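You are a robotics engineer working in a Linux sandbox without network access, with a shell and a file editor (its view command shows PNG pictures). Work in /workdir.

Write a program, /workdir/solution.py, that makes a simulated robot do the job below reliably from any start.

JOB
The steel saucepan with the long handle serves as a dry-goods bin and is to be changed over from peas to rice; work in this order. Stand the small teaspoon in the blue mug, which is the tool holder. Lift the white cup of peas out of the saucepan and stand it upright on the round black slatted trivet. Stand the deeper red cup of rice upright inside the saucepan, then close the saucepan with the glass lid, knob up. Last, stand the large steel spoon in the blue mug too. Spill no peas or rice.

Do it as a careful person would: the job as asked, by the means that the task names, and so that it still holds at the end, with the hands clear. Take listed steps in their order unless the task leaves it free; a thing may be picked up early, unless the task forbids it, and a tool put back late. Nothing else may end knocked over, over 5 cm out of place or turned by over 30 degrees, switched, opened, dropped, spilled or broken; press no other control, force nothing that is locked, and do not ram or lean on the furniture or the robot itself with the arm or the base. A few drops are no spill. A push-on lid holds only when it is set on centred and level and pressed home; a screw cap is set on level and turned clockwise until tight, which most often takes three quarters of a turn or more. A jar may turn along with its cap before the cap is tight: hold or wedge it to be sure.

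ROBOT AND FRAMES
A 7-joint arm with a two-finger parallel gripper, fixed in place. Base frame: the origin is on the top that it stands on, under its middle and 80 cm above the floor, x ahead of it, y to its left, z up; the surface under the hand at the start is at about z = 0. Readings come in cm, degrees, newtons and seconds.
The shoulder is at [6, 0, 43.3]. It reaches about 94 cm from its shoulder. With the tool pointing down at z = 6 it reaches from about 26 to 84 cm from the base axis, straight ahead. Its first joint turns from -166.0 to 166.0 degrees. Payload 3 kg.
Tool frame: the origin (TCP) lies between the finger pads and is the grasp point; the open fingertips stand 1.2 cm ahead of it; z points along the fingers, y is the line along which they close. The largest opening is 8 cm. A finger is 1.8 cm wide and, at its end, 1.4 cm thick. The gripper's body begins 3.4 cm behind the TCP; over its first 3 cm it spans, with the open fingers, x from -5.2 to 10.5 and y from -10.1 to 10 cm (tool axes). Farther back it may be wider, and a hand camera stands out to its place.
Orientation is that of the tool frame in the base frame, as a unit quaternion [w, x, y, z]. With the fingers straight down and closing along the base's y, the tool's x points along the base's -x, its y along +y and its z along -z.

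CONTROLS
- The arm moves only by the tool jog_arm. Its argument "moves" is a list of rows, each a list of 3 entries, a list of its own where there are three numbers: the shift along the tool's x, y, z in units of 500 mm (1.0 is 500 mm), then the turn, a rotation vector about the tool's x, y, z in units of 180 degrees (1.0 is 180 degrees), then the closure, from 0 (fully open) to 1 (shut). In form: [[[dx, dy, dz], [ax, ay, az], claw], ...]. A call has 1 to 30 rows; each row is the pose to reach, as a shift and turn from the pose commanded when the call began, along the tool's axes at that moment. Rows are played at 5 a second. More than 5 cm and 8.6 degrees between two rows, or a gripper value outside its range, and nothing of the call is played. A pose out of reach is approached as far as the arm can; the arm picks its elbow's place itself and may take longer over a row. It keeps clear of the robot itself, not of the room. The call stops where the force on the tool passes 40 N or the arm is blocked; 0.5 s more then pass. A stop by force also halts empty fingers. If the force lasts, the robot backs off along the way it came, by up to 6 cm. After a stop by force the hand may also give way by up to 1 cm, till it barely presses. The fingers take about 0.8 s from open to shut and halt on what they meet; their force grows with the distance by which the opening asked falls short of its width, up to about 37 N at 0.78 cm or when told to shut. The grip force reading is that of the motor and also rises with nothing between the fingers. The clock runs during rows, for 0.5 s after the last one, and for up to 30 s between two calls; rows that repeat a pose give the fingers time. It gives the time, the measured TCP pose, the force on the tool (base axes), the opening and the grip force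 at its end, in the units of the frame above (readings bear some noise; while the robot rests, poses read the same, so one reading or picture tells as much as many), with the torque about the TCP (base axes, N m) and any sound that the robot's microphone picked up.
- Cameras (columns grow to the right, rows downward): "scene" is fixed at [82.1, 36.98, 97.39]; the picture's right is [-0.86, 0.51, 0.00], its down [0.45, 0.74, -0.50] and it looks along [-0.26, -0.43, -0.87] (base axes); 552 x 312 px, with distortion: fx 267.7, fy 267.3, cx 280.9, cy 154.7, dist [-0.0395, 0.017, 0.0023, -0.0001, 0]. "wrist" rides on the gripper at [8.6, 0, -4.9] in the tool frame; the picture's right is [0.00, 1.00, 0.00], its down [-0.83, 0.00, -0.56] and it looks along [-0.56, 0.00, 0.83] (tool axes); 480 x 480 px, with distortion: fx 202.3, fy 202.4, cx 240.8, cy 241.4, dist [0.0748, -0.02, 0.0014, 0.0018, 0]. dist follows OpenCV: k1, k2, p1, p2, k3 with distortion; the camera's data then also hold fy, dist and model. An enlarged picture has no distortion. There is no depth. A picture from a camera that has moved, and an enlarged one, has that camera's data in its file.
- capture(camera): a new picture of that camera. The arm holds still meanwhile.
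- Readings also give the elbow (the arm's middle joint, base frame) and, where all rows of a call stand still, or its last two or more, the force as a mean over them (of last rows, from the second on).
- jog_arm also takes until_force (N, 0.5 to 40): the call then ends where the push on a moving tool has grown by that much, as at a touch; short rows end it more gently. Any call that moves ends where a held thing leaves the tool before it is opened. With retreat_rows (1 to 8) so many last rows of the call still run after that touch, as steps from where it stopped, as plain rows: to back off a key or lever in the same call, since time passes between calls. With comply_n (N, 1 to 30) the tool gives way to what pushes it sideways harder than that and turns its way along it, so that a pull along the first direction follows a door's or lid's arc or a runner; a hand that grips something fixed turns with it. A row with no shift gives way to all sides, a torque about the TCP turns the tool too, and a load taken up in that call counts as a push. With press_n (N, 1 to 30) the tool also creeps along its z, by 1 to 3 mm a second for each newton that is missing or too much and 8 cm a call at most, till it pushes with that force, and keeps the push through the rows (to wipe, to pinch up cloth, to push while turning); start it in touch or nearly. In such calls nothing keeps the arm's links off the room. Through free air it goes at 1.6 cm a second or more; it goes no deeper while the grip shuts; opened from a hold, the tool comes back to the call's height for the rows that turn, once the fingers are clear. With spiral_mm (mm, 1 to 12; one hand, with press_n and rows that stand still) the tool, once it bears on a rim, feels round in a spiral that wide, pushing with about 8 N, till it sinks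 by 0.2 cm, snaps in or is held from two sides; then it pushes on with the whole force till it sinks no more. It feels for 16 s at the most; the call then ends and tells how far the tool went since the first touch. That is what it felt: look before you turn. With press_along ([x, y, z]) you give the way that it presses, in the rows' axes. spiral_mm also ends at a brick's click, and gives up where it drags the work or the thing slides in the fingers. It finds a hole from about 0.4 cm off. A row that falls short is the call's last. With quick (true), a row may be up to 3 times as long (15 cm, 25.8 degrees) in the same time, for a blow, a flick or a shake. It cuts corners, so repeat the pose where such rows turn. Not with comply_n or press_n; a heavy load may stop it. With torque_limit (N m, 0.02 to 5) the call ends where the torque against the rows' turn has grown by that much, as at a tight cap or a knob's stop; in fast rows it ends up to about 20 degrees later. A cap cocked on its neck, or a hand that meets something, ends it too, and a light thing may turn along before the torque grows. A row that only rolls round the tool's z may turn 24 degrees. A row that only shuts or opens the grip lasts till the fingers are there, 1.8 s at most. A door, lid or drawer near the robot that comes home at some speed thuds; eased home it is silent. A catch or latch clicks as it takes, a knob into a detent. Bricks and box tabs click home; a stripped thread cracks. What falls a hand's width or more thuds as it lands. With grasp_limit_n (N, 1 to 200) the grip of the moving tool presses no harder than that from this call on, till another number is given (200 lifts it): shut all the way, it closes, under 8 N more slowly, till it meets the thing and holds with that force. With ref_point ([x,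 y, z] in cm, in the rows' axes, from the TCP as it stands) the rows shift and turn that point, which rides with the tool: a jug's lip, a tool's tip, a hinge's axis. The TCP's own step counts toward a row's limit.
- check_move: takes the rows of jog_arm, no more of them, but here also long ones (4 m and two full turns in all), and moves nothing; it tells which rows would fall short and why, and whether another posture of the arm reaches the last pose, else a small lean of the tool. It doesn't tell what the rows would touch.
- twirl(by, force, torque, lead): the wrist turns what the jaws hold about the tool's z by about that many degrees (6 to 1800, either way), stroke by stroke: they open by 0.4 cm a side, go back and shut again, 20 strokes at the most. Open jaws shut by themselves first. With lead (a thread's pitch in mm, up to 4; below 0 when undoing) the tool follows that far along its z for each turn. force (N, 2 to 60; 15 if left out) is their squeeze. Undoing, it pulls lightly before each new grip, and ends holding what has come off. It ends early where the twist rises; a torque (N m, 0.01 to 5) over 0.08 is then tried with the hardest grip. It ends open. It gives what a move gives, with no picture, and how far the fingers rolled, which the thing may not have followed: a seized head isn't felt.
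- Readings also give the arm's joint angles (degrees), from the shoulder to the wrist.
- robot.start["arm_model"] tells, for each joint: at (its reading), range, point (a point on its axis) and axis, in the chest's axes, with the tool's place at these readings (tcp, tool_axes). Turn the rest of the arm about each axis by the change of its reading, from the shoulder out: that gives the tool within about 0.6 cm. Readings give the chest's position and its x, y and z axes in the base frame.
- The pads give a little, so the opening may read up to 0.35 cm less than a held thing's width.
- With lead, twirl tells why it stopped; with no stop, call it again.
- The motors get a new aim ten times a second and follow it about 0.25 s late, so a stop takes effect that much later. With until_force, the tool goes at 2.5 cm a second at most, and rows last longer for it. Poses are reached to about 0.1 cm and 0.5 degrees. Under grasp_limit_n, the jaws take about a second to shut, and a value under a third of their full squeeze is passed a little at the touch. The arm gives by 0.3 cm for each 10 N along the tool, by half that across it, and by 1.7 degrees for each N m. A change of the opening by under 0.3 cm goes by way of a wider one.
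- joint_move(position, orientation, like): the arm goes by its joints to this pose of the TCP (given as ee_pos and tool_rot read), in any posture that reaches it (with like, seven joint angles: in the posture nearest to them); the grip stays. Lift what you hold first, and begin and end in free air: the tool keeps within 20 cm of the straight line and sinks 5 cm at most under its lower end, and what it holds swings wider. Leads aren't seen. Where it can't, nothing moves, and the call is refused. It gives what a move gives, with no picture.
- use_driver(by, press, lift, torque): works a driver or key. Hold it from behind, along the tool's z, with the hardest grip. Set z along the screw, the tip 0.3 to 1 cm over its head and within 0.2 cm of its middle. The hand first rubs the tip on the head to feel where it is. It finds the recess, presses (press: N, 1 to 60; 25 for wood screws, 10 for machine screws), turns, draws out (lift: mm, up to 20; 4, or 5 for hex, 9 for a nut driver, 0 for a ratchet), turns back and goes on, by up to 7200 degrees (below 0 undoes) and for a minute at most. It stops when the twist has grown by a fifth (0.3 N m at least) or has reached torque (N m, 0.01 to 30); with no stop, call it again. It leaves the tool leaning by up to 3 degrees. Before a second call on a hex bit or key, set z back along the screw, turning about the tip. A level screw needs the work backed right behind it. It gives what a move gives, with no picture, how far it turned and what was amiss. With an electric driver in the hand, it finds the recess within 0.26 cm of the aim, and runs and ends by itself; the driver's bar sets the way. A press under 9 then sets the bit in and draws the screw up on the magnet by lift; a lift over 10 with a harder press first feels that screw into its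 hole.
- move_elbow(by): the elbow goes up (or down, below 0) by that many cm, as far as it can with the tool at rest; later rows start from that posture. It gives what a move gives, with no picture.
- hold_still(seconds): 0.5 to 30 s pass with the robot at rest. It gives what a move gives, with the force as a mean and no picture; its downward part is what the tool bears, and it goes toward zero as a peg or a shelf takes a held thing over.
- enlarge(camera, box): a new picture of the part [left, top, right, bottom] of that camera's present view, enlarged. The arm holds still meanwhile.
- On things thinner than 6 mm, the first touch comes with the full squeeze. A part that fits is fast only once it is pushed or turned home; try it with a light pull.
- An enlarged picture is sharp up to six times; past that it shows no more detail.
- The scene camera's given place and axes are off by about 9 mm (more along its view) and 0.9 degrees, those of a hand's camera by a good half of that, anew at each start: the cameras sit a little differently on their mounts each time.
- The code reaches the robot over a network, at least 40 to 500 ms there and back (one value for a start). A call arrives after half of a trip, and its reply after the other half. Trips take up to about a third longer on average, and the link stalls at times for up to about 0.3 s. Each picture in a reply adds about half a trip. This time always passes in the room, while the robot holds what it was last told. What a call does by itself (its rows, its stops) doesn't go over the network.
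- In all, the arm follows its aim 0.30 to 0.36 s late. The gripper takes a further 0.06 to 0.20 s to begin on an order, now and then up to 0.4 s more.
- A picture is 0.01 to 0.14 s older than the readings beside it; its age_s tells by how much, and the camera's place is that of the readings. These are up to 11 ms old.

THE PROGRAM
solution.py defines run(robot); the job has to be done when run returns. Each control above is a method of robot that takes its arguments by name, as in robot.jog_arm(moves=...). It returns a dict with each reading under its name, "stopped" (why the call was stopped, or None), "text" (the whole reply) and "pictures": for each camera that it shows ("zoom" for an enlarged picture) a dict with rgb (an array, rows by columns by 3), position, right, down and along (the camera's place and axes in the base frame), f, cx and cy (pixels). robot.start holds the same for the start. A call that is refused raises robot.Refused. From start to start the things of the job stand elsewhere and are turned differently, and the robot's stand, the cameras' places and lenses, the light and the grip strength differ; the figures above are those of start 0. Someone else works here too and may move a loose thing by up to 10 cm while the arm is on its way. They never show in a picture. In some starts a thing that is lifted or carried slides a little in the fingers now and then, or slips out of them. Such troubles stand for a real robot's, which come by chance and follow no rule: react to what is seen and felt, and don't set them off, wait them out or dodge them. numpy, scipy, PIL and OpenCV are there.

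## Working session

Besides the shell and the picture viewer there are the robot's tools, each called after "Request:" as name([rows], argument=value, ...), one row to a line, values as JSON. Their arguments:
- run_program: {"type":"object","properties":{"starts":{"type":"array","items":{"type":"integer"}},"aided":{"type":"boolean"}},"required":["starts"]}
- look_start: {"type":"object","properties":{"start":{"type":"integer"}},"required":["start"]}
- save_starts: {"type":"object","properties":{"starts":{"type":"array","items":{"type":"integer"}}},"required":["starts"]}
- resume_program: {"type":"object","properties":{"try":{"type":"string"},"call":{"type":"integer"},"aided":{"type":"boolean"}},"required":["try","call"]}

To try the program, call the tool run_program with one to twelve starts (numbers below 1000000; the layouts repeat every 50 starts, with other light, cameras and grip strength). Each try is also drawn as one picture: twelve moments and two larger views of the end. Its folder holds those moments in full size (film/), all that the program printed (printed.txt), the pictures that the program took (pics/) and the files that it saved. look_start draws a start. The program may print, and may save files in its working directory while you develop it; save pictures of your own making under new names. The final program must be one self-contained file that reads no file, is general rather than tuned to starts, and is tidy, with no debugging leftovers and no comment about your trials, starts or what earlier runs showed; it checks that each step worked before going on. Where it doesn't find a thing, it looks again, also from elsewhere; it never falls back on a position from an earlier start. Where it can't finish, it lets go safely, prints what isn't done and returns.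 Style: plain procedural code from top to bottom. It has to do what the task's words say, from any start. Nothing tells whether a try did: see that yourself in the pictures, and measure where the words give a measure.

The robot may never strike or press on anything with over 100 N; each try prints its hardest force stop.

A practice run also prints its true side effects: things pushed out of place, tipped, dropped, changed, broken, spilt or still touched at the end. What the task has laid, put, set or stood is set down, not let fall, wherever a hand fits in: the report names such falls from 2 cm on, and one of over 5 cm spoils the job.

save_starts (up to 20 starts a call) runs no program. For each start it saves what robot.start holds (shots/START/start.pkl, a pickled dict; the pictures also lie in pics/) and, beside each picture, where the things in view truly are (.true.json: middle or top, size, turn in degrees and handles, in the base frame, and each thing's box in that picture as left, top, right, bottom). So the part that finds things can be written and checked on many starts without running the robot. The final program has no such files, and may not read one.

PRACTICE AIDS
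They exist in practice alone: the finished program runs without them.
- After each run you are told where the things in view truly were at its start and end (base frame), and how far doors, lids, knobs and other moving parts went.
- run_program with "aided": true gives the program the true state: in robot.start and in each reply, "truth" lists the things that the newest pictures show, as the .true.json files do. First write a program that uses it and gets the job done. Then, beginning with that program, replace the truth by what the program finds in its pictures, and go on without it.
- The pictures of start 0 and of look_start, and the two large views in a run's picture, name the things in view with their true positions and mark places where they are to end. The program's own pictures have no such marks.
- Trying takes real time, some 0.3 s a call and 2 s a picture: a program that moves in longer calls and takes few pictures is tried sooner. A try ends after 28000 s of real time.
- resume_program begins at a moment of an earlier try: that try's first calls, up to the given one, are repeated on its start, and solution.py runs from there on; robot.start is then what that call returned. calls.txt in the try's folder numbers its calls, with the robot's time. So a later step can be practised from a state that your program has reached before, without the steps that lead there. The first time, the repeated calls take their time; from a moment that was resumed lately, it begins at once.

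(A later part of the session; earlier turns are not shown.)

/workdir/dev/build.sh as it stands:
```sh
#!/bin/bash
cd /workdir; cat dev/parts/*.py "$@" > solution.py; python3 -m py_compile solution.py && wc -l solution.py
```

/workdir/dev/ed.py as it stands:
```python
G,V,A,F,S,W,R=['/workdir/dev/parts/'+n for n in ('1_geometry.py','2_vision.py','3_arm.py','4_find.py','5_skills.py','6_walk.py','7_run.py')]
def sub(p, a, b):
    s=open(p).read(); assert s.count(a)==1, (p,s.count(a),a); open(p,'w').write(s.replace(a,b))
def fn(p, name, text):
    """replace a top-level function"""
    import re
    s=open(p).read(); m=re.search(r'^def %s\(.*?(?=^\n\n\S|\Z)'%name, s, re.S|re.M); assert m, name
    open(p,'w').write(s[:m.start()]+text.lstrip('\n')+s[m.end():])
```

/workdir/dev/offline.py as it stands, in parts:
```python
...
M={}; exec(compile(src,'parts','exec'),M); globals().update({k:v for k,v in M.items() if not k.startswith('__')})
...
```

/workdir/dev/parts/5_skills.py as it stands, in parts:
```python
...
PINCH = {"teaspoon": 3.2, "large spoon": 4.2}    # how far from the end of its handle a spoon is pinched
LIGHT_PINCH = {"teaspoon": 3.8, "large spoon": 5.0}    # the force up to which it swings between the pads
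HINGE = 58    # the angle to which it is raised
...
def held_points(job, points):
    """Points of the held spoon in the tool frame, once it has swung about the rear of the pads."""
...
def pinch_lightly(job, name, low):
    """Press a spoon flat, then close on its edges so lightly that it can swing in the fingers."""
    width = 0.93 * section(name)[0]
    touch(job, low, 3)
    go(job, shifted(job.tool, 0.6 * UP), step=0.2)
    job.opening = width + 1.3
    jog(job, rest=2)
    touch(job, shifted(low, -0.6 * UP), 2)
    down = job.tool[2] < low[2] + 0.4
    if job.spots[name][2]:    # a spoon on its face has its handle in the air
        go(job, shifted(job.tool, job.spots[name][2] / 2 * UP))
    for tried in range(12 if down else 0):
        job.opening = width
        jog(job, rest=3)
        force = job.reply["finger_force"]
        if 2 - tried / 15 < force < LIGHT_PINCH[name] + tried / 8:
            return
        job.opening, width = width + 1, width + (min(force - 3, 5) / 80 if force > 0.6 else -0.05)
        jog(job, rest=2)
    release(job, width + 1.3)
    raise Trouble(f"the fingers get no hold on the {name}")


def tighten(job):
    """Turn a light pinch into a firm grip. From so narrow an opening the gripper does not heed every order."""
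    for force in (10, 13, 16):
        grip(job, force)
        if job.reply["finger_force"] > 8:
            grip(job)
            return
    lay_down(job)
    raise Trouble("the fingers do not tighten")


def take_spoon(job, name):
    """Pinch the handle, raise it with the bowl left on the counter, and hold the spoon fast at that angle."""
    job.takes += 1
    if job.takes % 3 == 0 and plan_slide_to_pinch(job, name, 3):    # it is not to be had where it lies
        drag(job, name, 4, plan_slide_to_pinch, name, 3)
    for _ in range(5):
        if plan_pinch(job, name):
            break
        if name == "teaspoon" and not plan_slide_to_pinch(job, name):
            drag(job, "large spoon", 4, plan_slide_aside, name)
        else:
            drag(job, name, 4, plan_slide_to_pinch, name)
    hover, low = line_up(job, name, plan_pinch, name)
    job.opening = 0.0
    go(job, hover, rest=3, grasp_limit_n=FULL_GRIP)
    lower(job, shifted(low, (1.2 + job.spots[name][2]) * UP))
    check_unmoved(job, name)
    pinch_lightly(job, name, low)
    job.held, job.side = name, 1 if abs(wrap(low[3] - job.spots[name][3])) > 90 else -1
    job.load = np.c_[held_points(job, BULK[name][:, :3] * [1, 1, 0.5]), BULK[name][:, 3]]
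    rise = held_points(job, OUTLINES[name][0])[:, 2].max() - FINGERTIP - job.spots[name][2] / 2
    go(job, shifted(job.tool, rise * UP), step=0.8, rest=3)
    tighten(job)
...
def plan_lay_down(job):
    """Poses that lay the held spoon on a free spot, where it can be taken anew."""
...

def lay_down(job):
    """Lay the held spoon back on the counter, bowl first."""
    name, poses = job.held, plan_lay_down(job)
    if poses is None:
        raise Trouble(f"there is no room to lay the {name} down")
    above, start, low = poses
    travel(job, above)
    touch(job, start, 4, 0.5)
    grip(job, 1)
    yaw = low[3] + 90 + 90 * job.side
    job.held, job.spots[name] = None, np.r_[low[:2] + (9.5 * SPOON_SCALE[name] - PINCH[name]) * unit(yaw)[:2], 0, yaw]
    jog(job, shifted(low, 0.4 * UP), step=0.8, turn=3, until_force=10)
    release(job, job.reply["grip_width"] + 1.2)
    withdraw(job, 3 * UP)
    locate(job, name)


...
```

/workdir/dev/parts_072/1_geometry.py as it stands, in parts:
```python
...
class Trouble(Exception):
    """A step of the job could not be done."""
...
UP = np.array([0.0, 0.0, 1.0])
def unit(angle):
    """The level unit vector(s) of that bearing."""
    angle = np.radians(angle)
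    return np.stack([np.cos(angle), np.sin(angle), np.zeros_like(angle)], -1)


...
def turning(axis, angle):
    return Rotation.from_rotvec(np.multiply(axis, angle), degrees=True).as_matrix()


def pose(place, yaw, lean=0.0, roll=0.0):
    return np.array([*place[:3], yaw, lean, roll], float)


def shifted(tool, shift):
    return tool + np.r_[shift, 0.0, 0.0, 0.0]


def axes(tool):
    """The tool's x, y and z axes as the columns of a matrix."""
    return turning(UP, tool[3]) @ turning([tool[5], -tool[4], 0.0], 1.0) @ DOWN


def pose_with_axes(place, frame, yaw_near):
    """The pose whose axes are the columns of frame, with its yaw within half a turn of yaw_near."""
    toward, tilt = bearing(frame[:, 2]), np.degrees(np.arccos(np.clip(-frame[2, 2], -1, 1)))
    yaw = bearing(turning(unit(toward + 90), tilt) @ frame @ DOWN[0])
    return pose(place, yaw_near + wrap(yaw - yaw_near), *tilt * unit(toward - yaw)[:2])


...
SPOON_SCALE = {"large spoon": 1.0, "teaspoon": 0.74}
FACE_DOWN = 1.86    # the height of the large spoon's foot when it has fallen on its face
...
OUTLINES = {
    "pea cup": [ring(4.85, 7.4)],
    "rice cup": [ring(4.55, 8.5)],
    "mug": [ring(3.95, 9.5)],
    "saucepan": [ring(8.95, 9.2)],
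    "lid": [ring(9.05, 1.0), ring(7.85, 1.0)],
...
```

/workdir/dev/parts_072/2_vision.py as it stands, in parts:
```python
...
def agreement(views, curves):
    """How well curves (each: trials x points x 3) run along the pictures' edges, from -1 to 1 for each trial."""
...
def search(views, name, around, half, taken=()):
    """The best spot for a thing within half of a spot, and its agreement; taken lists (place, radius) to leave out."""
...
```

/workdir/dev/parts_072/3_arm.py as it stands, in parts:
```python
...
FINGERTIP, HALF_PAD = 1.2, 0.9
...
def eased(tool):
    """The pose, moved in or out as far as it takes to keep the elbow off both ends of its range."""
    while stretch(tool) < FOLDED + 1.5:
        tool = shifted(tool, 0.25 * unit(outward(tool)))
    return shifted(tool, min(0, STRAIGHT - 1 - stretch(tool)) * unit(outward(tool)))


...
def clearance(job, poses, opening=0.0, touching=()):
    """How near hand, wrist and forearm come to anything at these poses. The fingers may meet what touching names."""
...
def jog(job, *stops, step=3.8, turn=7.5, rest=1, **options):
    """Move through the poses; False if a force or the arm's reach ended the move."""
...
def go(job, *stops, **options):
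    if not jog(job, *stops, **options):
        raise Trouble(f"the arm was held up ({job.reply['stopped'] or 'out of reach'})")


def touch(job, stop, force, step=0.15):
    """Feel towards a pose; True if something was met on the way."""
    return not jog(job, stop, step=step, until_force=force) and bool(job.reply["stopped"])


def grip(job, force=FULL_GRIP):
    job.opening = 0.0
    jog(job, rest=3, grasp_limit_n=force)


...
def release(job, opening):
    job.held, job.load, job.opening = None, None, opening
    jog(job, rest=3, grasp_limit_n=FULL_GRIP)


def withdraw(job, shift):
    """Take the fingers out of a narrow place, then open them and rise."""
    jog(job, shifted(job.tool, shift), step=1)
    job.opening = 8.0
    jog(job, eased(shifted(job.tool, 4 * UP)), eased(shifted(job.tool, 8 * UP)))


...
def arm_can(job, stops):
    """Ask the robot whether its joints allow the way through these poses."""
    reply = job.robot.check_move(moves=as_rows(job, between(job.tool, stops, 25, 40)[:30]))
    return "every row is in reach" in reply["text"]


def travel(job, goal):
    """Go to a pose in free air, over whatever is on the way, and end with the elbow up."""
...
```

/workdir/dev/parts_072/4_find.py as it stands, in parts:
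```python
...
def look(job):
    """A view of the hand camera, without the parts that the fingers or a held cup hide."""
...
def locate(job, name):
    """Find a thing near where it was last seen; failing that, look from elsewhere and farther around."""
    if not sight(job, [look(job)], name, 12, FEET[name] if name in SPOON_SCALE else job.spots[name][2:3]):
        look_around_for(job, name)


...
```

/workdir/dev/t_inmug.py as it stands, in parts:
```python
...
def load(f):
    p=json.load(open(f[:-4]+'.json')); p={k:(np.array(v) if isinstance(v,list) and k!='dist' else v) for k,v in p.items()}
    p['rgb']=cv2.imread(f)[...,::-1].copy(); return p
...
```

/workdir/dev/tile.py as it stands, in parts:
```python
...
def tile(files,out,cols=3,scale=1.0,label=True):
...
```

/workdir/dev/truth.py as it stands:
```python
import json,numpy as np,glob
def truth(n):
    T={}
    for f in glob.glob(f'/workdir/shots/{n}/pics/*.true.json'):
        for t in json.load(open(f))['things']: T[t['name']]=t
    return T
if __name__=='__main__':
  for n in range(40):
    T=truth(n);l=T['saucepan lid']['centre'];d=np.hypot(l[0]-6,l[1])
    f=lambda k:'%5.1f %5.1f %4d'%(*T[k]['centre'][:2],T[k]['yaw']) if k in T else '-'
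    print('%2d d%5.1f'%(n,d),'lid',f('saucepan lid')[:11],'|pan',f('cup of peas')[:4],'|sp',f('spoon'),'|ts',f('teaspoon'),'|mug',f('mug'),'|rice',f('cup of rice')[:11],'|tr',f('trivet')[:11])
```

```bash
cd /workdir; cat dev/pic.py; ls runs/072_start55/pics | head -8; ls runs/072_start55/pics | wc -l; head -c 600 runs/072_start55/pics/$(ls runs/072_start55/pics | grep json | sed -n 12p); echo; cat dev/offline.py | head -40; cat dev/tile.py; grep -n "160)" runs/06*/log.txt runs/07*/log.txt runs/05[5-9]*/log.txt | grep "take_spoon<" | cut -c1-200
```

```text
import sys,glob,re
# pic.py RUN call... -> file names of the captures at those call numbers
d=sorted(glob.glob('/workdir/runs/%s*'%sys.argv[1]))[0]
caps=[int(l.split()[0]) for l in open(d+'/calls.txt') if 'capture' in l]
files=sorted(glob.glob(d+'/pics/*_wrist.png'),key=lambda f:int(re.findall(r'(\d+)_wrist',f)[0]))[1:]
for c in sys.argv[2:]:
    k=min(range(len(caps)),key=lambda i:abs(caps[i]-int(c))); print(files[k])
000_scene.json
000_scene.png
000_wrist.json
000_wrist.png
003_wrist.json
003_wrist.png
006_wrist.json
006_wrist.png
256
{"position": [77.94, -5.63, 15.04], "right": [-0.9588, 0.2839, 0.0024], "down": [0.1761, 0.5883, 0.7892], "along": [0.2226, 0.7572, -0.614], "f": 202.3, "cx": 240.8, "cy": 241.4, "fy": 202.4, "dist": [0.0748, -0.02, 0.0014, 0.0018, 0], "model": "radial", "age_s": 0.028}
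import sys; sys.path.insert(0,'/workdir'); sys.path.insert(0,'/workdir/dev')
import numpy as np, importlib.util
src=''.join(open(f).read() for f in sorted(__import__('glob').glob('/workdir/dev/%s/*.py'%__import__('os').environ.get('PARTS','parts'))))
M={}; exec(compile(src,'parts','exec'),M); globals().update({k:v for k,v in M.items() if not k.startswith('__')})
M['arm_can']=lambda job,stops: True
M['choose']=lambda job,plans: min(plans,key=lambda p:p[0])[1] if plans else None
from truth import truth
def make(n):
    T=truth(n); c=lambda k,z=0: np.r_[T[k]['centre'][:2],z,0.]
    S={}
    S['pea cup']=c('cup of peas',.5); S['saucepan']=c('cup of peas'); S['rice cup']=c('cup of rice'); S['lid']=c('saucepan lid'); S['trivet']=c('trivet')
    S['mug']=c('mug')-1.9*np.r_[unit(np.float64(T['mug']['yaw'])),0]
    for a,b in (('large spoon','spoon'),('teaspoon','teaspoon')): S[a]=np.r_[T[b]['centre'][:2],0,T[b]['yaw']]
    across=T['saucepan']['yaw']+180.
    job=SimpleNamespace(spots=S,in_mug=[],held=None,load=None,opening=8.,attempt=0,tool=pose([60,0,40],45),edge=np.r_[S['saucepan'][:3]+32.85*unit(np.float64(across)),across])
    S['mug'][3]=T['mug']['yaw']; job.mugyaw=T['mug']['yaw']
    return job
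def after_cups(job):
    S=job.spots; S.pop('teaspoon',0); job.in_mug=['teaspoon']
    S['pea cup']=np.r_[S['trivet'][:2],1.8,0]; S['rice cup']=np.r_[S['saucepan'][:2],.5,0]
def after_lid(job): job.spots['lid']=np.r_[job.spots['saucepan'][:2],9.1,0]
def way(job,name):
    if plan_pinch(job,name): return '.'
    return 'd' if plan_slide_to_pinch(job,name) else 'X'
import sys,cv2,numpy as np,os
def tile(files,out,cols=3,scale=1.0,label=True):
    ims=[]
    for f in files:
        im=cv2.imread(f) if isinstance(f,str) else f
        if scale!=1: im=cv2.resize(im,None,fx=scale,fy=scale,interpolation=cv2.INTER_AREA if scale<1 else cv2.INTER_CUBIC)
        if label and isinstance(f,str): cv2.putText(im,os.path.basename(f)[:-4],(3,14),0,0.45,(0,255,255),1)
        ims.append(im)
    H=max(i.shape[0] for i in ims);W=max(i.shape[1] for i in ims)
    rows=(len(ims)+cols-1)//cols
    o=np.zeros((rows*H,cols*W,3),np.uint8)
    for k,im in enumerate(ims): o[k//cols*H:k//cols*H+im.shape[0],k%cols*W:k%cols*W+im.shape[1]]=im
    cv2.imwrite(out,o)
if __name__=='__main__':
    tile(sys.argv[4:],sys.argv[1],int(sys.argv[2]),float(sys.argv[3]))
runs/056_start15/log.txt:533:484 take_spoon<stand_spoon  [42.41, 1.85, 10.42] F [-0.1, 0.6, 0.4] w 0.83 f3.2     teaspoon([44.9,3.6,8.7],35.0,160)
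runs/056_start15/log.txt:535:486 take_spoon<stand_spoon  [42.46, 1.76, 12.5] F [0.6, 0.4, 0.0] w 0.77      teaspoon([45.0,3.5,10.8],35.0,160)
```

```bash
cd /workdir; cat > dev/held_set.py <<'E'
import glob,re,json,pickle,numpy as np
from scipy.spatial.transform import Rotation as R
out=[]
for d in sorted(glob.glob('runs/05[5-9]*')+glob.glob('runs/0[6-9]*')):
    try: L=open(d+'/log.txt').read().split('\n'); J={r[0]:r for r in map(json.loads,open(d+'/joints.txt'))}
    except Exception as e: continue
    files=sorted(glob.glob(d+'/pics/*_wrist.png'),key=lambda f:int(re.findall(r'(\d+)_wrist',f)[0]))[1:]
    k=-1; held=None; mount=None; last=None; T={}; prev=''
    for l in L:
        m=re.match(r'   \* read_survey \(\[.*?\], (\[.*?\])',l)
        if m: mount=json.loads(m.group(1))
        if l.startswith('   *') or not l: continue
        n=int(l.split()[0])
        for m in re.finditer(r'(teaspoon| spoon)\((\[[^\]]*\]),([-\d.]+),(\d+)\)',l): T[m.group(1).strip()]=(json.loads(m.group(2)),float(m.group(3)),int(m.group(4)))
        if n in J: last=J[n]
        if ' take_spoon<' in l and 'pinch_lightly<take_spoon' in prev and 'grasp_limit' not in l:
            w=float(re.search(r' w ([\d.]+)',prev).group(1))
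            m=re.search(r'(teaspoon| spoon)\((\[[^\]]*\]),([-\d.]+),(\d+)\)',l)
            if w<2 and m and json.loads(m.group(2))[2]>3:
                q=last[3]; M=R.from_quat([*q[1:],q[0]]).as_matrix()
                side=int(np.sign((np.array(json.loads(m.group(2)))-last[2])@M[:,0]))
                held=dict(name=m.group(1).strip(),hinge=int(m.group(4)),side=side,first=True)
        if re.match(r'\d+ (release|back_off \{|grip<lay_down)',l) or 'w 0.0' in l: held=None
        if l.split()[1]=='capture':
            k+=1
            if held and k<len(files):
                out.append(dict(held,run=d[5:],call=n,file=files[k],mount=mount,pos=last[2],quat=last[3],true=T[held['name']])); held['first']=False
        prev=l
pickle.dump(out,open('/tmp/held.pkl','wb')); print(len(out),sum(o['first'] for o in out))
E
python3 dev/held_set.py; cat > /tmp/b.py <<'E'
import pickle,sys,cv2; sys.path.insert(0,'dev'); from tile import tile
D=[o for o in pickle.load(open('/tmp/held.pkl','rb')) if o['first']]
S=[o for o in D if o['name']=='teaspoon' and o['side']<0][-7:]+[o for o in D if o['run']=='072_start55'][:1]+[o for o in D if o['name']=='teaspoon' and o['side']>0][-2:]+[o for o in D if o['name']=='spoon' and o['side']<0][-2:]
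ims=[]
for o in S:
    im=cv2.imread(o['file'])[60:460,140:340].copy(); im=cv2.resize(im,None,fx=1.25,fy=1.25); cv2.putText(im,'%s %s %d %d'%(o['run'][-7:],o['name'][:3],o['side'],o['hinge']),(3,14),0,.5,(0,255,255),1); ims.append(im)
tile(ims,'/tmp/t.png',6)
E
python3 /tmp/b.py
```

```text
Traceback (most recent call last):
  File "/workdir/dev/held_set.py", line 13, in <module>
    n=int(l.split()[0])
ValueError: invalid literal for int() with base 10: 'off'
Traceback (most recent call last):
  File "/tmp/b.py", line 2, in <module>
    D=[o for o in pickle.load(open('/tmp/held.pkl','rb')) if o['first']]
                              ~~~~^^^^^^^^^^^^^^^^^^^^^^
FileNotFoundError: [Errno 2] No such file or directory: '/tmp/held.pkl'
```

View /tmp/t.png

```text
The path /tmp/t.png does not exist. Please provide a valid path.
```

```bash
cd /workdir; sed -i "s/if l.startswith('   \*') or not l: continue/if not re.match(r'\\\\d+ ',l): continue/" dev/held_set.py; python3 dev/held_set.py && python3 /tmp/b.py
```

```text
316 129
```

View /tmp/t.png

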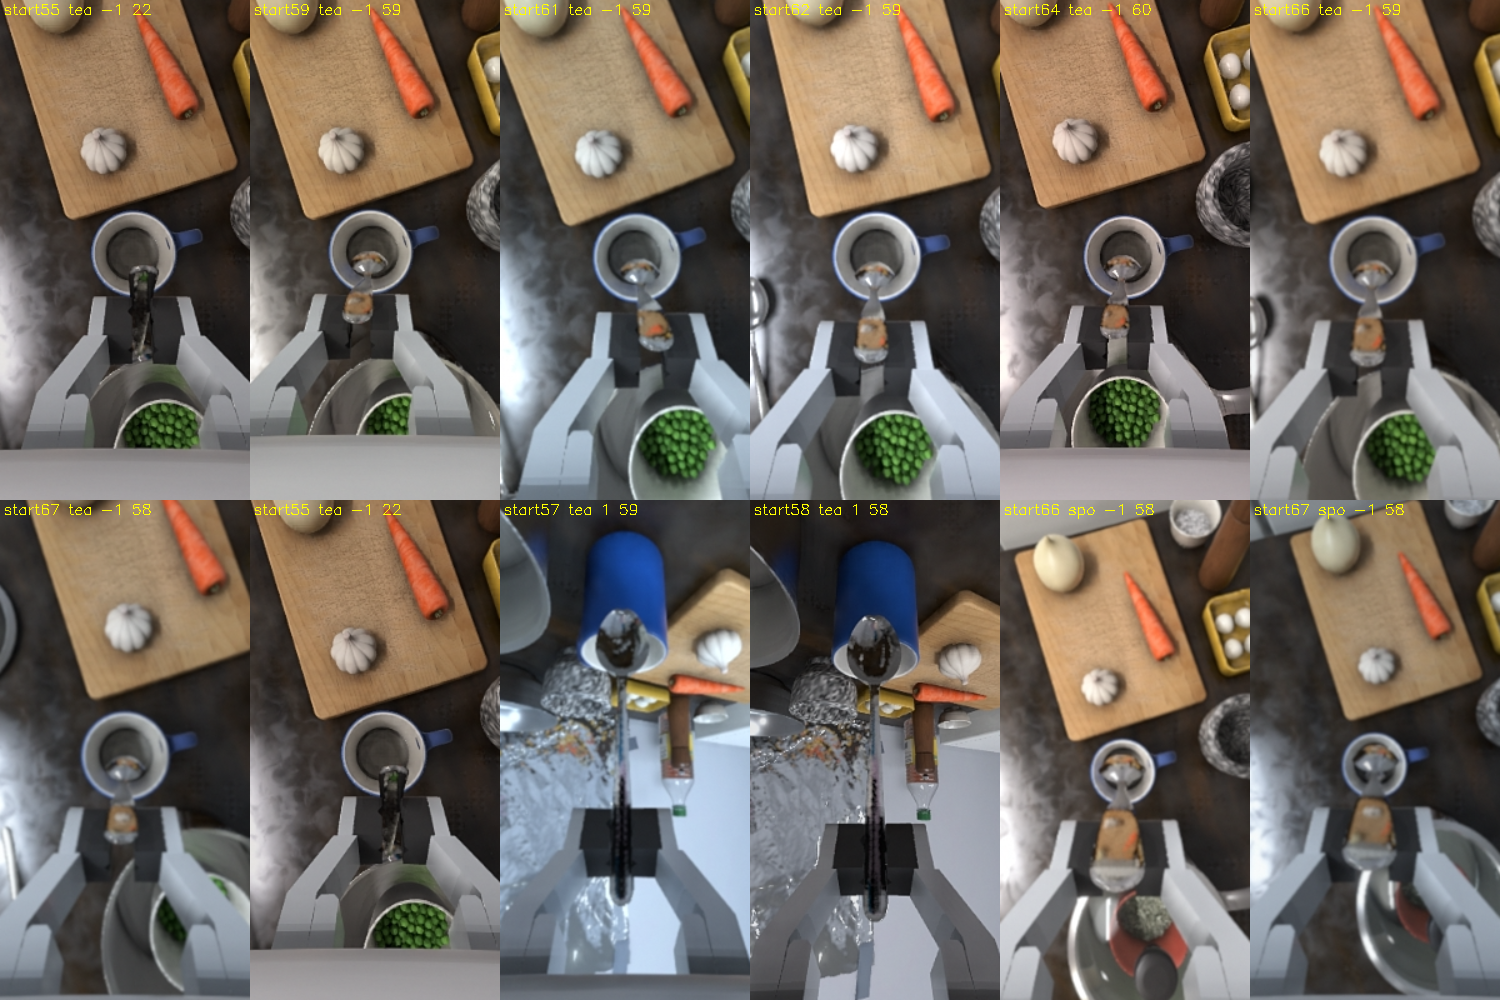

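```bash
cd /workdir; cat > dev/t_hinge.py <<'E'
import sys,pickle,json,cv2; sys.path.insert(0,'dev')
from offline import *
D=pickle.load(open('/tmp/held.pkl','rb'))
def load(o):
    p=json.load(open(o['file'][:-4]+'.json')); p={k:(np.array(v) if isinstance(v,list) else v) for k,v in p.items()}
    p['rgb']=cv2.imread(o['file'])[...,::-1].copy()
    q=o['quat']; name='teaspoon' if o['name']=='teaspoon' else 'large spoon'
    job=SimpleNamespace(held=name,side=o['side'],mount=np.array(o['mount']),spots={name:np.array([0,0,FACE_DOWN*SPOON_SCALE[name]*(o['hinge']>90),0])},
        tool=pose_with_axes(o['pos'],Rotation.from_quat([*q[1:],q[0]]).as_matrix(),0),reply={'grip_width':.76 if name=='teaspoon' else 1.05},load=None,
        robot=SimpleNamespace(capture=lambda camera:{'pictures':{'wrist':p}}))
    return job
def pts(job,points,hinge):
    M['HINGE']=hinge; return M['held_points'](job,points)
def true_hinge(o,job):
    c,yaw,tilt=o['true']; return None
if __name__=='__main__':
  for o in D:
    if not o['first'] or not o['mount']: continue
    job=load(o); view=look(job); name=job.held
    edge=OUTLINES[name][0]; best=[]
    hs=np.arange(10,81,3.)
    for h in hs:
        P=pts(job,edge,h); piv=np.array([-job.side*HALF_PAD,0,.9]); ax=np.array([job.side*np.cos(np.radians(h)),0,np.sin(np.radians(h))]); nrm=np.cross(ax,[0,1,0])
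        C=np.array([(P-piv)@turning(nrm,a).T+piv+s*ax+d*nrm for a in np.arange(-6,6.1,1.) for s in (-.5,0,.5) for d in (-.25,0,.25)])
        best.append(agreement([view],[job.tool[:3]+C@axes(job.tool).T]).max())
    best=np.array(best); near=abs(hs-58)<7
    print(o['run'],name[:3],o['side'],o['hinge'],'arg',hs[best.argmax()],'near %.2f far %.2f'%(best[near].max(),best[abs(hs-58)>14].max()), '<<<' if not near[best.argmax()] else '')
E
python3 dev/t_hinge.py > /tmp/h.txt; grep -c . /tmp/h.txt; grep "<<<" /tmp/h.txt; sort -k8 -n /tmp/h.txt | head -20; sort -k8 -n /tmp/h.txt | tail -3
```

```text
129
058_start18 lar -1 58 arg 67.0 near 0.24 far 0.23 <<<
058_start25 lar -1 59 arg 22.0 near 0.20 far 0.24 <<<
061_start32 tea -1 127 arg 43.0 near 0.16 far 0.25 <<<
063_start27 tea -1 58 arg 43.0 near 0.18 far 0.20 <<<
063_start27 tea -1 58 arg 76.0 near 0.19 far 0.39 <<<
064_start37 tea -1 59 arg 79.0 near 0.15 far 0.34 <<<
066_start15 tea -1 59 arg 73.0 near 0.19 far 0.19 <<<
066_start33 tea -1 59 arg 79.0 near 0.17 far 0.42 <<<
066_start36 tea -1 59 arg 73.0 near 0.24 far 0.35 <<<
066_start36 tea -1 59 arg 73.0 near 0.20 far 0.36 <<<
066_start36 tea -1 59 arg 76.0 near 0.19 far 0.38 <<<
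068_start21 lar -1 58 arg 70.0 near 0.19 far 0.23 <<<
068_start25 lar -1 58 arg 19.0 near 0.23 far 0.24 <<<
069_start31 lar -1 58 arg 67.0 near 0.17 far 0.16 <<<
070_start11 lar 1 57 arg 49.0 near 0.30 far 0.20 <<<
070_start24 lar -1 58 arg 31.0 near 0.23 far 0.24 <<<
070_start30 tea -1 58 arg 49.0 near 0.21 far 0.19 <<<
070_start30 lar -1 57 arg 67.0 near 0.20 far 0.12 <<<
071_start50 lar 1 58 arg 49.0 near 0.33 far 0.19 <<<
071_start56 tea -1 59 arg 49.0 near 0.20 far 0.20 <<<
071_start84 tea -1 60 arg 49.0 near 0.21 far 0.15 <<<
071_start89 lar -1 58 arg 19.0 near 0.16 far 0.21 <<<
072_start55 tea -1 22 arg 73.0 near 0.24 far 0.24 <<<
072_start57 lar -1 58 arg 25.0 near 0.25 far 0.26 <<<
072_start62 lar -1 58 arg 19.0 near 0.20 far 0.24 <<<
072_start66 lar -1 58 arg 10.0 near 0.18 far 0.20 <<<
064_start37 tea -1 59 arg 79.0 near 0.15 far 0.34 <<<
061_start32 tea -1 127 arg 43.0 near 0.16 far 0.25 <<<
071_start89 lar -1 58 arg 19.0 near 0.16 far 0.21 <<<
066_start33 tea -1 59 arg 79.0 near 0.17 far 0.42 <<<
069_start31 lar -1 58 arg 67.0 near 0.17 far 0.16 <<<
063_start27 tea -1 58 arg 43.0 near 0.18 far 0.20 <<<
072_start66 lar -1 58 arg 10.0 near 0.18 far 0.20 <<<
062_start27 tea -1 60 arg 58.0 near 0.19 far 0.16 
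063_start27 tea -1 58 arg 76.0 near 0.19 far 0.39 <<<
064_start27 tea -1 59 arg 58.0 near 0.19 far 0.17 
066_start15 tea -1 59 arg 73.0 near 0.19 far 0.19 <<<
066_start36 tea -1 59 arg 76.0 near 0.19 far 0.38 <<<
068_start21 lar -1 58 arg 70.0 near 0.19 far 0.23 <<<
070_start3 tea -1 57 arg 61.0 near 0.19 far 0.19 
071_start51 tea -1 58 arg 61.0 near 0.19 far 0.16 
058_start25 lar -1 59 arg 22.0 near 0.20 far 0.24 <<<
062_start27 tea -1 59 arg 58.0 near 0.20 far 0.19 
066_start15 tea -1 59 arg 64.0 near 0.20 far 0.18 
066_start36 tea -1 59 arg 73.0 near 0.20 far 0.36 <<<
069_start12 tea -1 58 arg 61.0 near 0.20 far 0.17 
071_start65 lar 1 57 arg 61.0 near 0.41 far 0.23 
069_start7 tea 1 57 arg 55.0 near 0.42 far 0.25 
072_start59 lar 1 58 arg 58.0 near 0.42 far 0.25 
```

```bash
cd /workdir; cat > dev/landings.py <<'E'
import glob,re,sys,json,numpy as np
rows=[]
for d in sorted(glob.glob('runs/0[4-9]*')+glob.glob('runs/1*')):
    try: L=open(d+'/log.txt').read().split('\n')
    except: continue
    if int(d[5:8])<int(sys.argv[1]): continue
    plan=None
    for i,l in enumerate(L):
        m=re.match(r'   \* plan_into_mug (\[.*\]) ',l)
        if m: plan=json.loads(m.group(1))
        if re.match(r'\d+ touch<(lower_into_mug|stand_spoon)',l) and 'stopped' in l and plan:
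            p=json.loads(re.search(r'\} (\[[-\d., ]+\])',l).group(1)); w=float(re.search(r' w ([\d.]+)',l).group(1))
            rows.append((w<.9,round(p[2]-plan[1][2]-1.2,2),int(np.sign(plan[1][4])),d[5:]))
for t in (True,False):
  for s in (-1,1):
    x=sorted(r[1:] for r in rows if r[0]==t and r[2]==s)
    print('tea' if t else 'big',s,len(x),' '.join('%.2f'%r[0]+('(%s)'%r[2] if k<3 or k>len(x)-4 else '') for k,r in enumerate(x)))
E
python3 dev/landings.py 63
```

```text
tea -1 54 -1.69(066_start34) -1.67(066_start35) -1.64(066_start38) -1.47 -1.46 -1.37 -1.32 -1.30 -1.16 -1.13 -1.07 -0.84 -0.68 -0.64 -0.54 -0.36 -0.35 -0.33 -0.33 -0.30 -0.30 -0.29 -0.29 -0.28 -0.28 -0.26 -0.24 -0.23 -0.22 -0.22 -0.22 -0.21 -0.20 -0.20 -0.19 -0.19 -0.18 -0.18 -0.18 -0.17 -0.13 -0.13 -0.13 -0.11 -0.10 -0.09 -0.06 -0.02 0.07 0.07 0.90 0.92(066_start36) 0.97(066_start36) 1.11(063_start27)
tea 1 8 -1.84(066_start5) -1.24(066_start29) -0.68(071_start72) -0.40 -0.17 -0.14(069_start22) -0.11(072_start58) -0.02(069_start7)
big -1 49 -1.56(066_start38) -1.53(066_start35) -1.53(066_start36) -1.46 -1.43 -1.41 -1.41 -1.35 -1.32 -1.31 -1.28 -1.26 -0.82 -0.73 -0.65 -0.56 -0.51 -0.49 -0.45 -0.44 -0.38 -0.35 -0.33 -0.29 -0.26 -0.25 -0.23 -0.23 -0.22 -0.17 -0.16 -0.15 -0.13 -0.13 -0.13 -0.13 -0.12 -0.11 -0.11 -0.09 -0.09 -0.08 -0.06 -0.02 -0.00 0.05 0.14(070_start24) 3.50(071_start65) 8.12(068_start21)
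big 1 7 -1.35(066_start34) -0.24(071_start84) -0.21(068_start9) -0.09 -0.06(070_start11) -0.04(071_start50) 3.33(071_start65)
```

```bash
cd /workdir; cat > /tmp/e.py <<'E'
import sys; sys.path.insert(0,'dev')
from ed import *
sub(S,'''LIGHT_PINCH = {"teaspoon": 3.8, "large spoon": 5.0}    # the force up to which it swings between the pads''',
'''LIGHT_PINCH = 3.9    # the force up to which it swings between the pads''')
sub(S,"if 2 - tried / 15 < force < LIGHT_PINCH[name] + tried / 8:","if 2 - tried / 15 < force < LIGHT_PINCH:")
sub(S,"for tried in range(12 if down else 0):","for tried in range(14 if down else 0):")
sub(S,"if 2 - tried / 15 < force","if 2 - tried / 20 < force")
fn(S,'tighten','''def tighten(job):
    """Turn a light pinch into a firm grip. From so narrow an opening the gripper does not heed every order."""
    for force in (10, 13, 16):
        grip(job, force)
        if job.reply["finger_force"] > 8:
            grip(job)
            return True
    return False


def has_swung(job, low):
    """Whether the held spoon points down as it should: set a little steeper, its tip must meet the counter."""
    tool = pose(low, low[3], 15 * job.side)
    points = held_points(job, OUTLINES[job.held][0]) @ axes(tool).T
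    tool = eased(shifted(tool, -points[points[:, 2].argmin()] - low[2] * UP))
    above, below = shifted(tool, 1.5 * UP), shifted(tool, -1.3 * UP)
    if clearance(job, [below], 2) < 0.5 or not arm_can(job, [above, below]):
        return True
    go(job, above)
    met = touch(job, below, 1.5, 0.2)
    go(job, above)
    return met


def lay_flat(job, low):
    """Go down with the held spoon, which gives way between the pads as its bowl meets the counter, and let go."""
    name, yaw = job.held, low[3] + 90 + 90 * job.side
    job.held, job.spots[name] = None, np.r_[low[:2] + (9.5 * SPOON_SCALE[name] - PINCH[name]) * unit(yaw)[:2], 0, yaw]
    jog(job, shifted(low, 0.4 * UP), step=0.8, turn=3, until_force=10)
    release(job, job.reply["grip_width"] + 1.2)
    withdraw(job, 3 * UP)
    locate(job, name)
''')
sub(S,'''    tighten(job)
    job.takes = 0
    go(job, shifted(job.tool, 2 * UP))
''','''    raised, firm = job.tool, tighten(job)
    if firm:
        go(job, shifted(raised, 2 * UP))
    if not (firm and has_swung(job, low)):
        go(job, raised)
        lay_flat(job, low)
        raise Trouble(f"the {name} does not sit right in the fingers")
    job.takes = 0
''')
fn(S,'lay_down','''def lay_down(job):
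    """Lay the held spoon back on the counter, bowl first."""
    poses = plan_lay_down(job)
    if poses is None:
        raise Trouble(f"there is no room to lay the {job.held} down")
    above, start, low = poses
    travel(job, above)
    touch(job, start, 4, 0.5)
    grip(job, 1)
    lay_flat(job, low)
''')
E
python3 /tmp/e.py; cat > dev/t_swing.py <<'E'

# harness: the first take of each spoon pinches too hard
_pl = pinch_lightly; _seen = set()
def pinch_lightly(job, name, low):
    _pl(job, name, low)
    if name not in _seen:
        _seen.add(name)
        w = job.reply["grip_width"]
        job.opening = w + 1; jog(job, rest=2)
        job.opening = w - (0.2 if name == "teaspoon" else 0.4); jog(job, rest=3)
def move_cup(job, *a): pass
def close_saucepan(job): pass
E
dev/build.sh dev/log.py dev/t_swing.py
```

```text
1483 solution.py
```

Request:
run_program(starts=[55,57,65,61], aided=true)

```text
start 55: the program ran to its end; ended at 607 s after 316 calls; force stops 0; side effects: none; picture: runs/073_start55/film.png
truly, at the start (base frame, cm): teaspoon middle [84.1, 4.9, 0.7], turned 88.0 degrees; mug middle [85.0, -22.8, 4.8], turned -90.0 degrees; cup of peas middle [67.0, -19.0, 4.3], turned 180.0 degrees; trivet middle [33.8, -7.7, 0.9], turned -8.0 degrees; cup of rice middle [49.4, -26.3, 4.3], turned 153.0 degrees; saucepan middle [67.0, -27.4, 4.9], turned -90.0 degrees; saucepan lid middle [115.3, 2.8, 2.9], turned 55.0 degrees; spoon middle [69.7, -0.1, 0.9], turned 180.0 degrees; left burner knob middle [25.0, -18.9, 5.1], turned to 0.0 degrees (shut 0.0, open 160.0); quail egg middle [27.2, -40.8, 18.1], turned -32.0 degrees
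truly, at the end (base frame, cm): teaspoon middle [82.3, -20.2, 7.5], turned -16.0 degrees; mug middle [85.0, -22.8, 4.8], turned -90.0 degrees; cup of peas middle [67.0, -19.0, 4.3], turned 180.0 degrees; trivet middle [33.8, -7.7, 0.9], turned -8.0 degrees; cup of rice middle [49.4, -26.3, 4.3], turned 153.0 degrees; saucepan middle [67.0, -27.4, 4.9], turned -90.0 degrees; saucepan lid middle [115.3, 2.8, 2.9], turned 55.0 degrees; spoon middle [82.8, -19.6, 9.6], turned -16.0 degrees; garlic bulb middle [98.0, -21.0, 4.4], turned -160.0 degrees; mortar middle [85.0, -38.0, 4.3], turned 180.0 degrees; carrot middle [108.0, -31.0, 3.4], turned -172.0 degrees; wooden board middle [108.0, -25.0, 0.9], turned -178.0 degrees; peeled quail egg middle [98.8, -43.3, 1.7], turned 0.0 degrees; steel bowl middle [75.0, -52.0, 4.3], turned 180.0 degrees; peeled quail egg middle [98.8, -46.8, 1.7], turned -17.0 degrees; peeled quail egg middle [103.2, -43.3, 1.7], turned -162.0 degrees
truly, parts that move: left burner knob turns from 0 (shut) to 160 (open) degrees: 0 at the start, 0 to 0 on the way, 0 at the end; left pot cupboard door turns from 0 (shut) to 108 (open) degrees: 0 at the start, 0 to 0 on the way, 0 at the end; right pot cupboard door turns from 0 (shut) to 108 (open) degrees: 0 at the start, 0 to 0 on the way, 0 at the end
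Trouble: the teaspoon has moved.
Trouble: the hand finds no way to the teaspoon.
Trouble: the fingers get no hold on the teaspoon.
Trouble: the fingers have lost the teaspoon.
Trouble: the hand finds no way to the teaspoon.
Trouble: the large spoon does not sit right in the fingers.

start 57: the program ran to its end; ended at 396 s after 164 calls; force stops 0; side effects: none; picture: runs/073_start57/film.png
truly, at the start (base frame, cm): teaspoon middle [70.3, 9.3, 0.7], turned -149.0 degrees; mug middle [77.5, -21.0, 4.8], turned -103.0 degrees; cup of peas middle [62.0, -19.0, 4.3], turned 180.0 degrees; trivet middle [27.1, 7.4, 0.9], turned -179.0 degrees; cup of rice middle [45.2, -20.5, 4.3], turned 5.0 degrees; saucepan middle [62.0, -27.3, 4.9], turned -90.0 degrees; saucepan lid middle [102.5, 0.3, 2.9], turned -13.0 degrees; spoon middle [64.7, -0.1, 0.9], turned 180.0 degrees; left burner knob middle [20.0, -18.9, 5.1], turned to 0.0 degrees (shut 0.0, open 160.0)
truly, at the end (base frame, cm): teaspoon middle [75.1, -18.6, 7.5], turned -15.0 degrees; mug middle [77.5, -21.0, 4.8], turned -103.0 degrees; cup of peas middle [62.0, -19.0, 4.3], turned 180.0 degrees; trivet middle [27.1, 7.4, 0.9], turned -179.0 degrees; cup of rice middle [45.2, -20.5, 4.3], turned 5.0 degrees; saucepan middle [62.0, -27.3, 4.9], turned -90.0 degrees; saucepan lid middle [102.5, 0.3, 2.9], turned -13.0 degrees; spoon middle [81.3, -20.1, 9.0], turned 167.0 degrees; garlic bulb middle [93.0, -21.0, 4.4], turned -160.0 degrees; mortar middle [80.0, -38.0, 4.3], turned 180.0 degrees; carrot middle [103.0, -31.0, 3.4], turned -172.0 degrees; wooden board middle [103.0, -25.0, 0.9], turned -178.0 degrees; peeled quail egg middle [93.8, -43.3, 1.7], turned 0.0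 degrees; steel bowl middle [70.0, -52.0, 4.3], turned 180.0 degrees; peeled quail egg middle [93.8, -46.8, 1.7], turned -17.0 degrees; peeled quail egg middle [98.2, -43.3, 1.7], turned -162.0 degrees
truly, parts that move: left burner knob turns from 0 (shut) to 160 (open) degrees: 0 at the start, 0 to 0 on the way, 0 at the end
Trouble: the teaspoon does not sit right in the fingers.

start 65: the program ran to its end; ended at 508 s after 236 calls; force stops 1, the hardest at 40 N; side effects: none; picture: runs/073_start65/film.png
truly, at the start (base frame, cm): teaspoon middle [54.9, 0.2, 0.7], turned -4.0 degrees; mug middle [64.0, -19.5, 4.8], turned 83.0 degrees; cup of peas middle [47.0, -19.0, 4.3], turned 180.0 degrees; trivet middle [26.8, 6.0, 0.9], turned 91.0 degrees; cup of rice middle [29.4, -23.8, 4.3], turned -30.0 degrees; saucepan middle [47.0, -27.3, 4.9], turned -90.0 degrees; saucepan lid middle [85.4, 3.1, 2.9], turned -76.0 degrees; spoon middle [56.6, 9.0, 0.9], turned -7.0 degrees; mortar middle [65.0, -38.0, 4.3], turned 180.0 degrees; garlic bulb middle [78.0, -21.0, 4.4], turned -160.0 degrees
truly, at the end (base frame, cm): teaspoon middle [61.9, -20.6, 6.9], turned -32.0 degrees; mug middle [64.0, -19.5, 4.8], turned 83.0 degrees; cup of peas middle [47.0, -19.0, 4.3], turned 180.0 degrees; trivet middle [26.8, 6.0, 0.9], turned 91.0 degrees; cup of rice middle [29.4, -23.8, 4.3], turned -30.0 degrees; saucepan middle [47.0, -27.3, 4.9], turned -90.0 degrees; saucepan lid middle [85.4, 3.1, 2.9], turned -76.0 degrees; spoon middle [61.2, -21.0, 8.9], turned -20.0 degrees; mortar middle [65.0, -38.0, 4.3], turned 180.0 degrees; garlic bulb middle [78.0, -21.0, 4.4], turned -160.0 degrees; carrot middle [88.0, -31.0, 3.4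], turned -172.0 degrees; wooden board middle [88.0, -25.0, 0.9], turned -178.0 degrees; peeled quail egg middle [78.8, -43.3, 1.7], turned 0.0 degrees; steel bowl middle [55.0, -52.0, 4.3], turned 180.0 degrees; peeled quail egg middle [78.8, -46.7, 1.7], turned -17.0 degrees; peeled quail egg middle [83.2, -43.3, 1.7], turned -162.0 degrees
Trouble: the teaspoon does not sit right in the fingers.
Trouble: the large spoon does not sit right in the fingers.
Trouble: the fingers have lost the large spoon.

start 61: the program ran to its end; ended at 416 s after 184 calls; force stops 0; side effects: none; picture: runs/073_start61/film.png
truly, at the start (base frame, cm): teaspoon middle [65.8, -1.1, 0.7], turned -92.0 degrees; mug middle [65.0, -22.8, 4.8], turned -90.0 degrees; cup of peas middle [47.0, -19.0, 4.3], turned 180.0 degrees; trivet middle [30.0, 3.0, 0.9], turned 180.0 degrees; cup of rice middle [31.0, -13.0, 4.3], turned 180.0 degrees; saucepan middle [47.0, -27.3, 4.9], turned -90.0 degrees; saucepan lid middle [87.5, 4.6, 2.9], turned 129.0 degrees; spoon middle [49.7, 0.0, 0.9], turned -180.0 degrees; mortar middle [65.0, -38.0, 4.3], turned 180.0 degrees; garlic bulb middle [78.0, -21.0, 4.4], turned -160.0 degrees
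truly, at the end (base frame, cm): teaspoon middle [63.9, -18.4, 7.4], turned -65.0 degrees; mug middle [65.0, -22.8, 4.8], turned -90.0 degrees; cup of peas middle [47.0, -19.0, 4.3], turned 180.0 degrees; trivet middle [30.0, 3.0, 0.9], turned 180.0 degrees; cup of rice middle [31.0, -13.0, 4.3], turned 180.0 degrees; saucepan middle [47.0, -27.3, 4.9], turned -90.0 degrees; saucepan lid middle [87.5, 4.6, 2.9], turned 129.0 degrees; spoon middle [62.6, -19.4, 9.4], turned -35.0 degrees; garlic bulb middle [78.0, -21.0, 4.4], turned -160.0 degrees; mortar middle [65.0, -38.0, 4.3], turned 180.0 degrees; carrot middle [88.0, -31.0, 3.4], turned -172.0 degrees; wooden board middle [88.0, -25.0, 0.9], turned -178.0 degrees; peeled quail egg middle [78.8, -43.3, 1.7], turned 0.0 degrees; steel bowl middle [55.0, -52.0, 4.3], turned 180.0 degrees; peeled quail egg middle [83.2, -43.3, 1.7], turned -162.0 degrees; peeled quail egg middle [78.8, -46.7, 1.7], turned -17.0 degrees
Trouble: the teaspoon does not sit right in the fingers.
Trouble: the teaspoon has moved.
```

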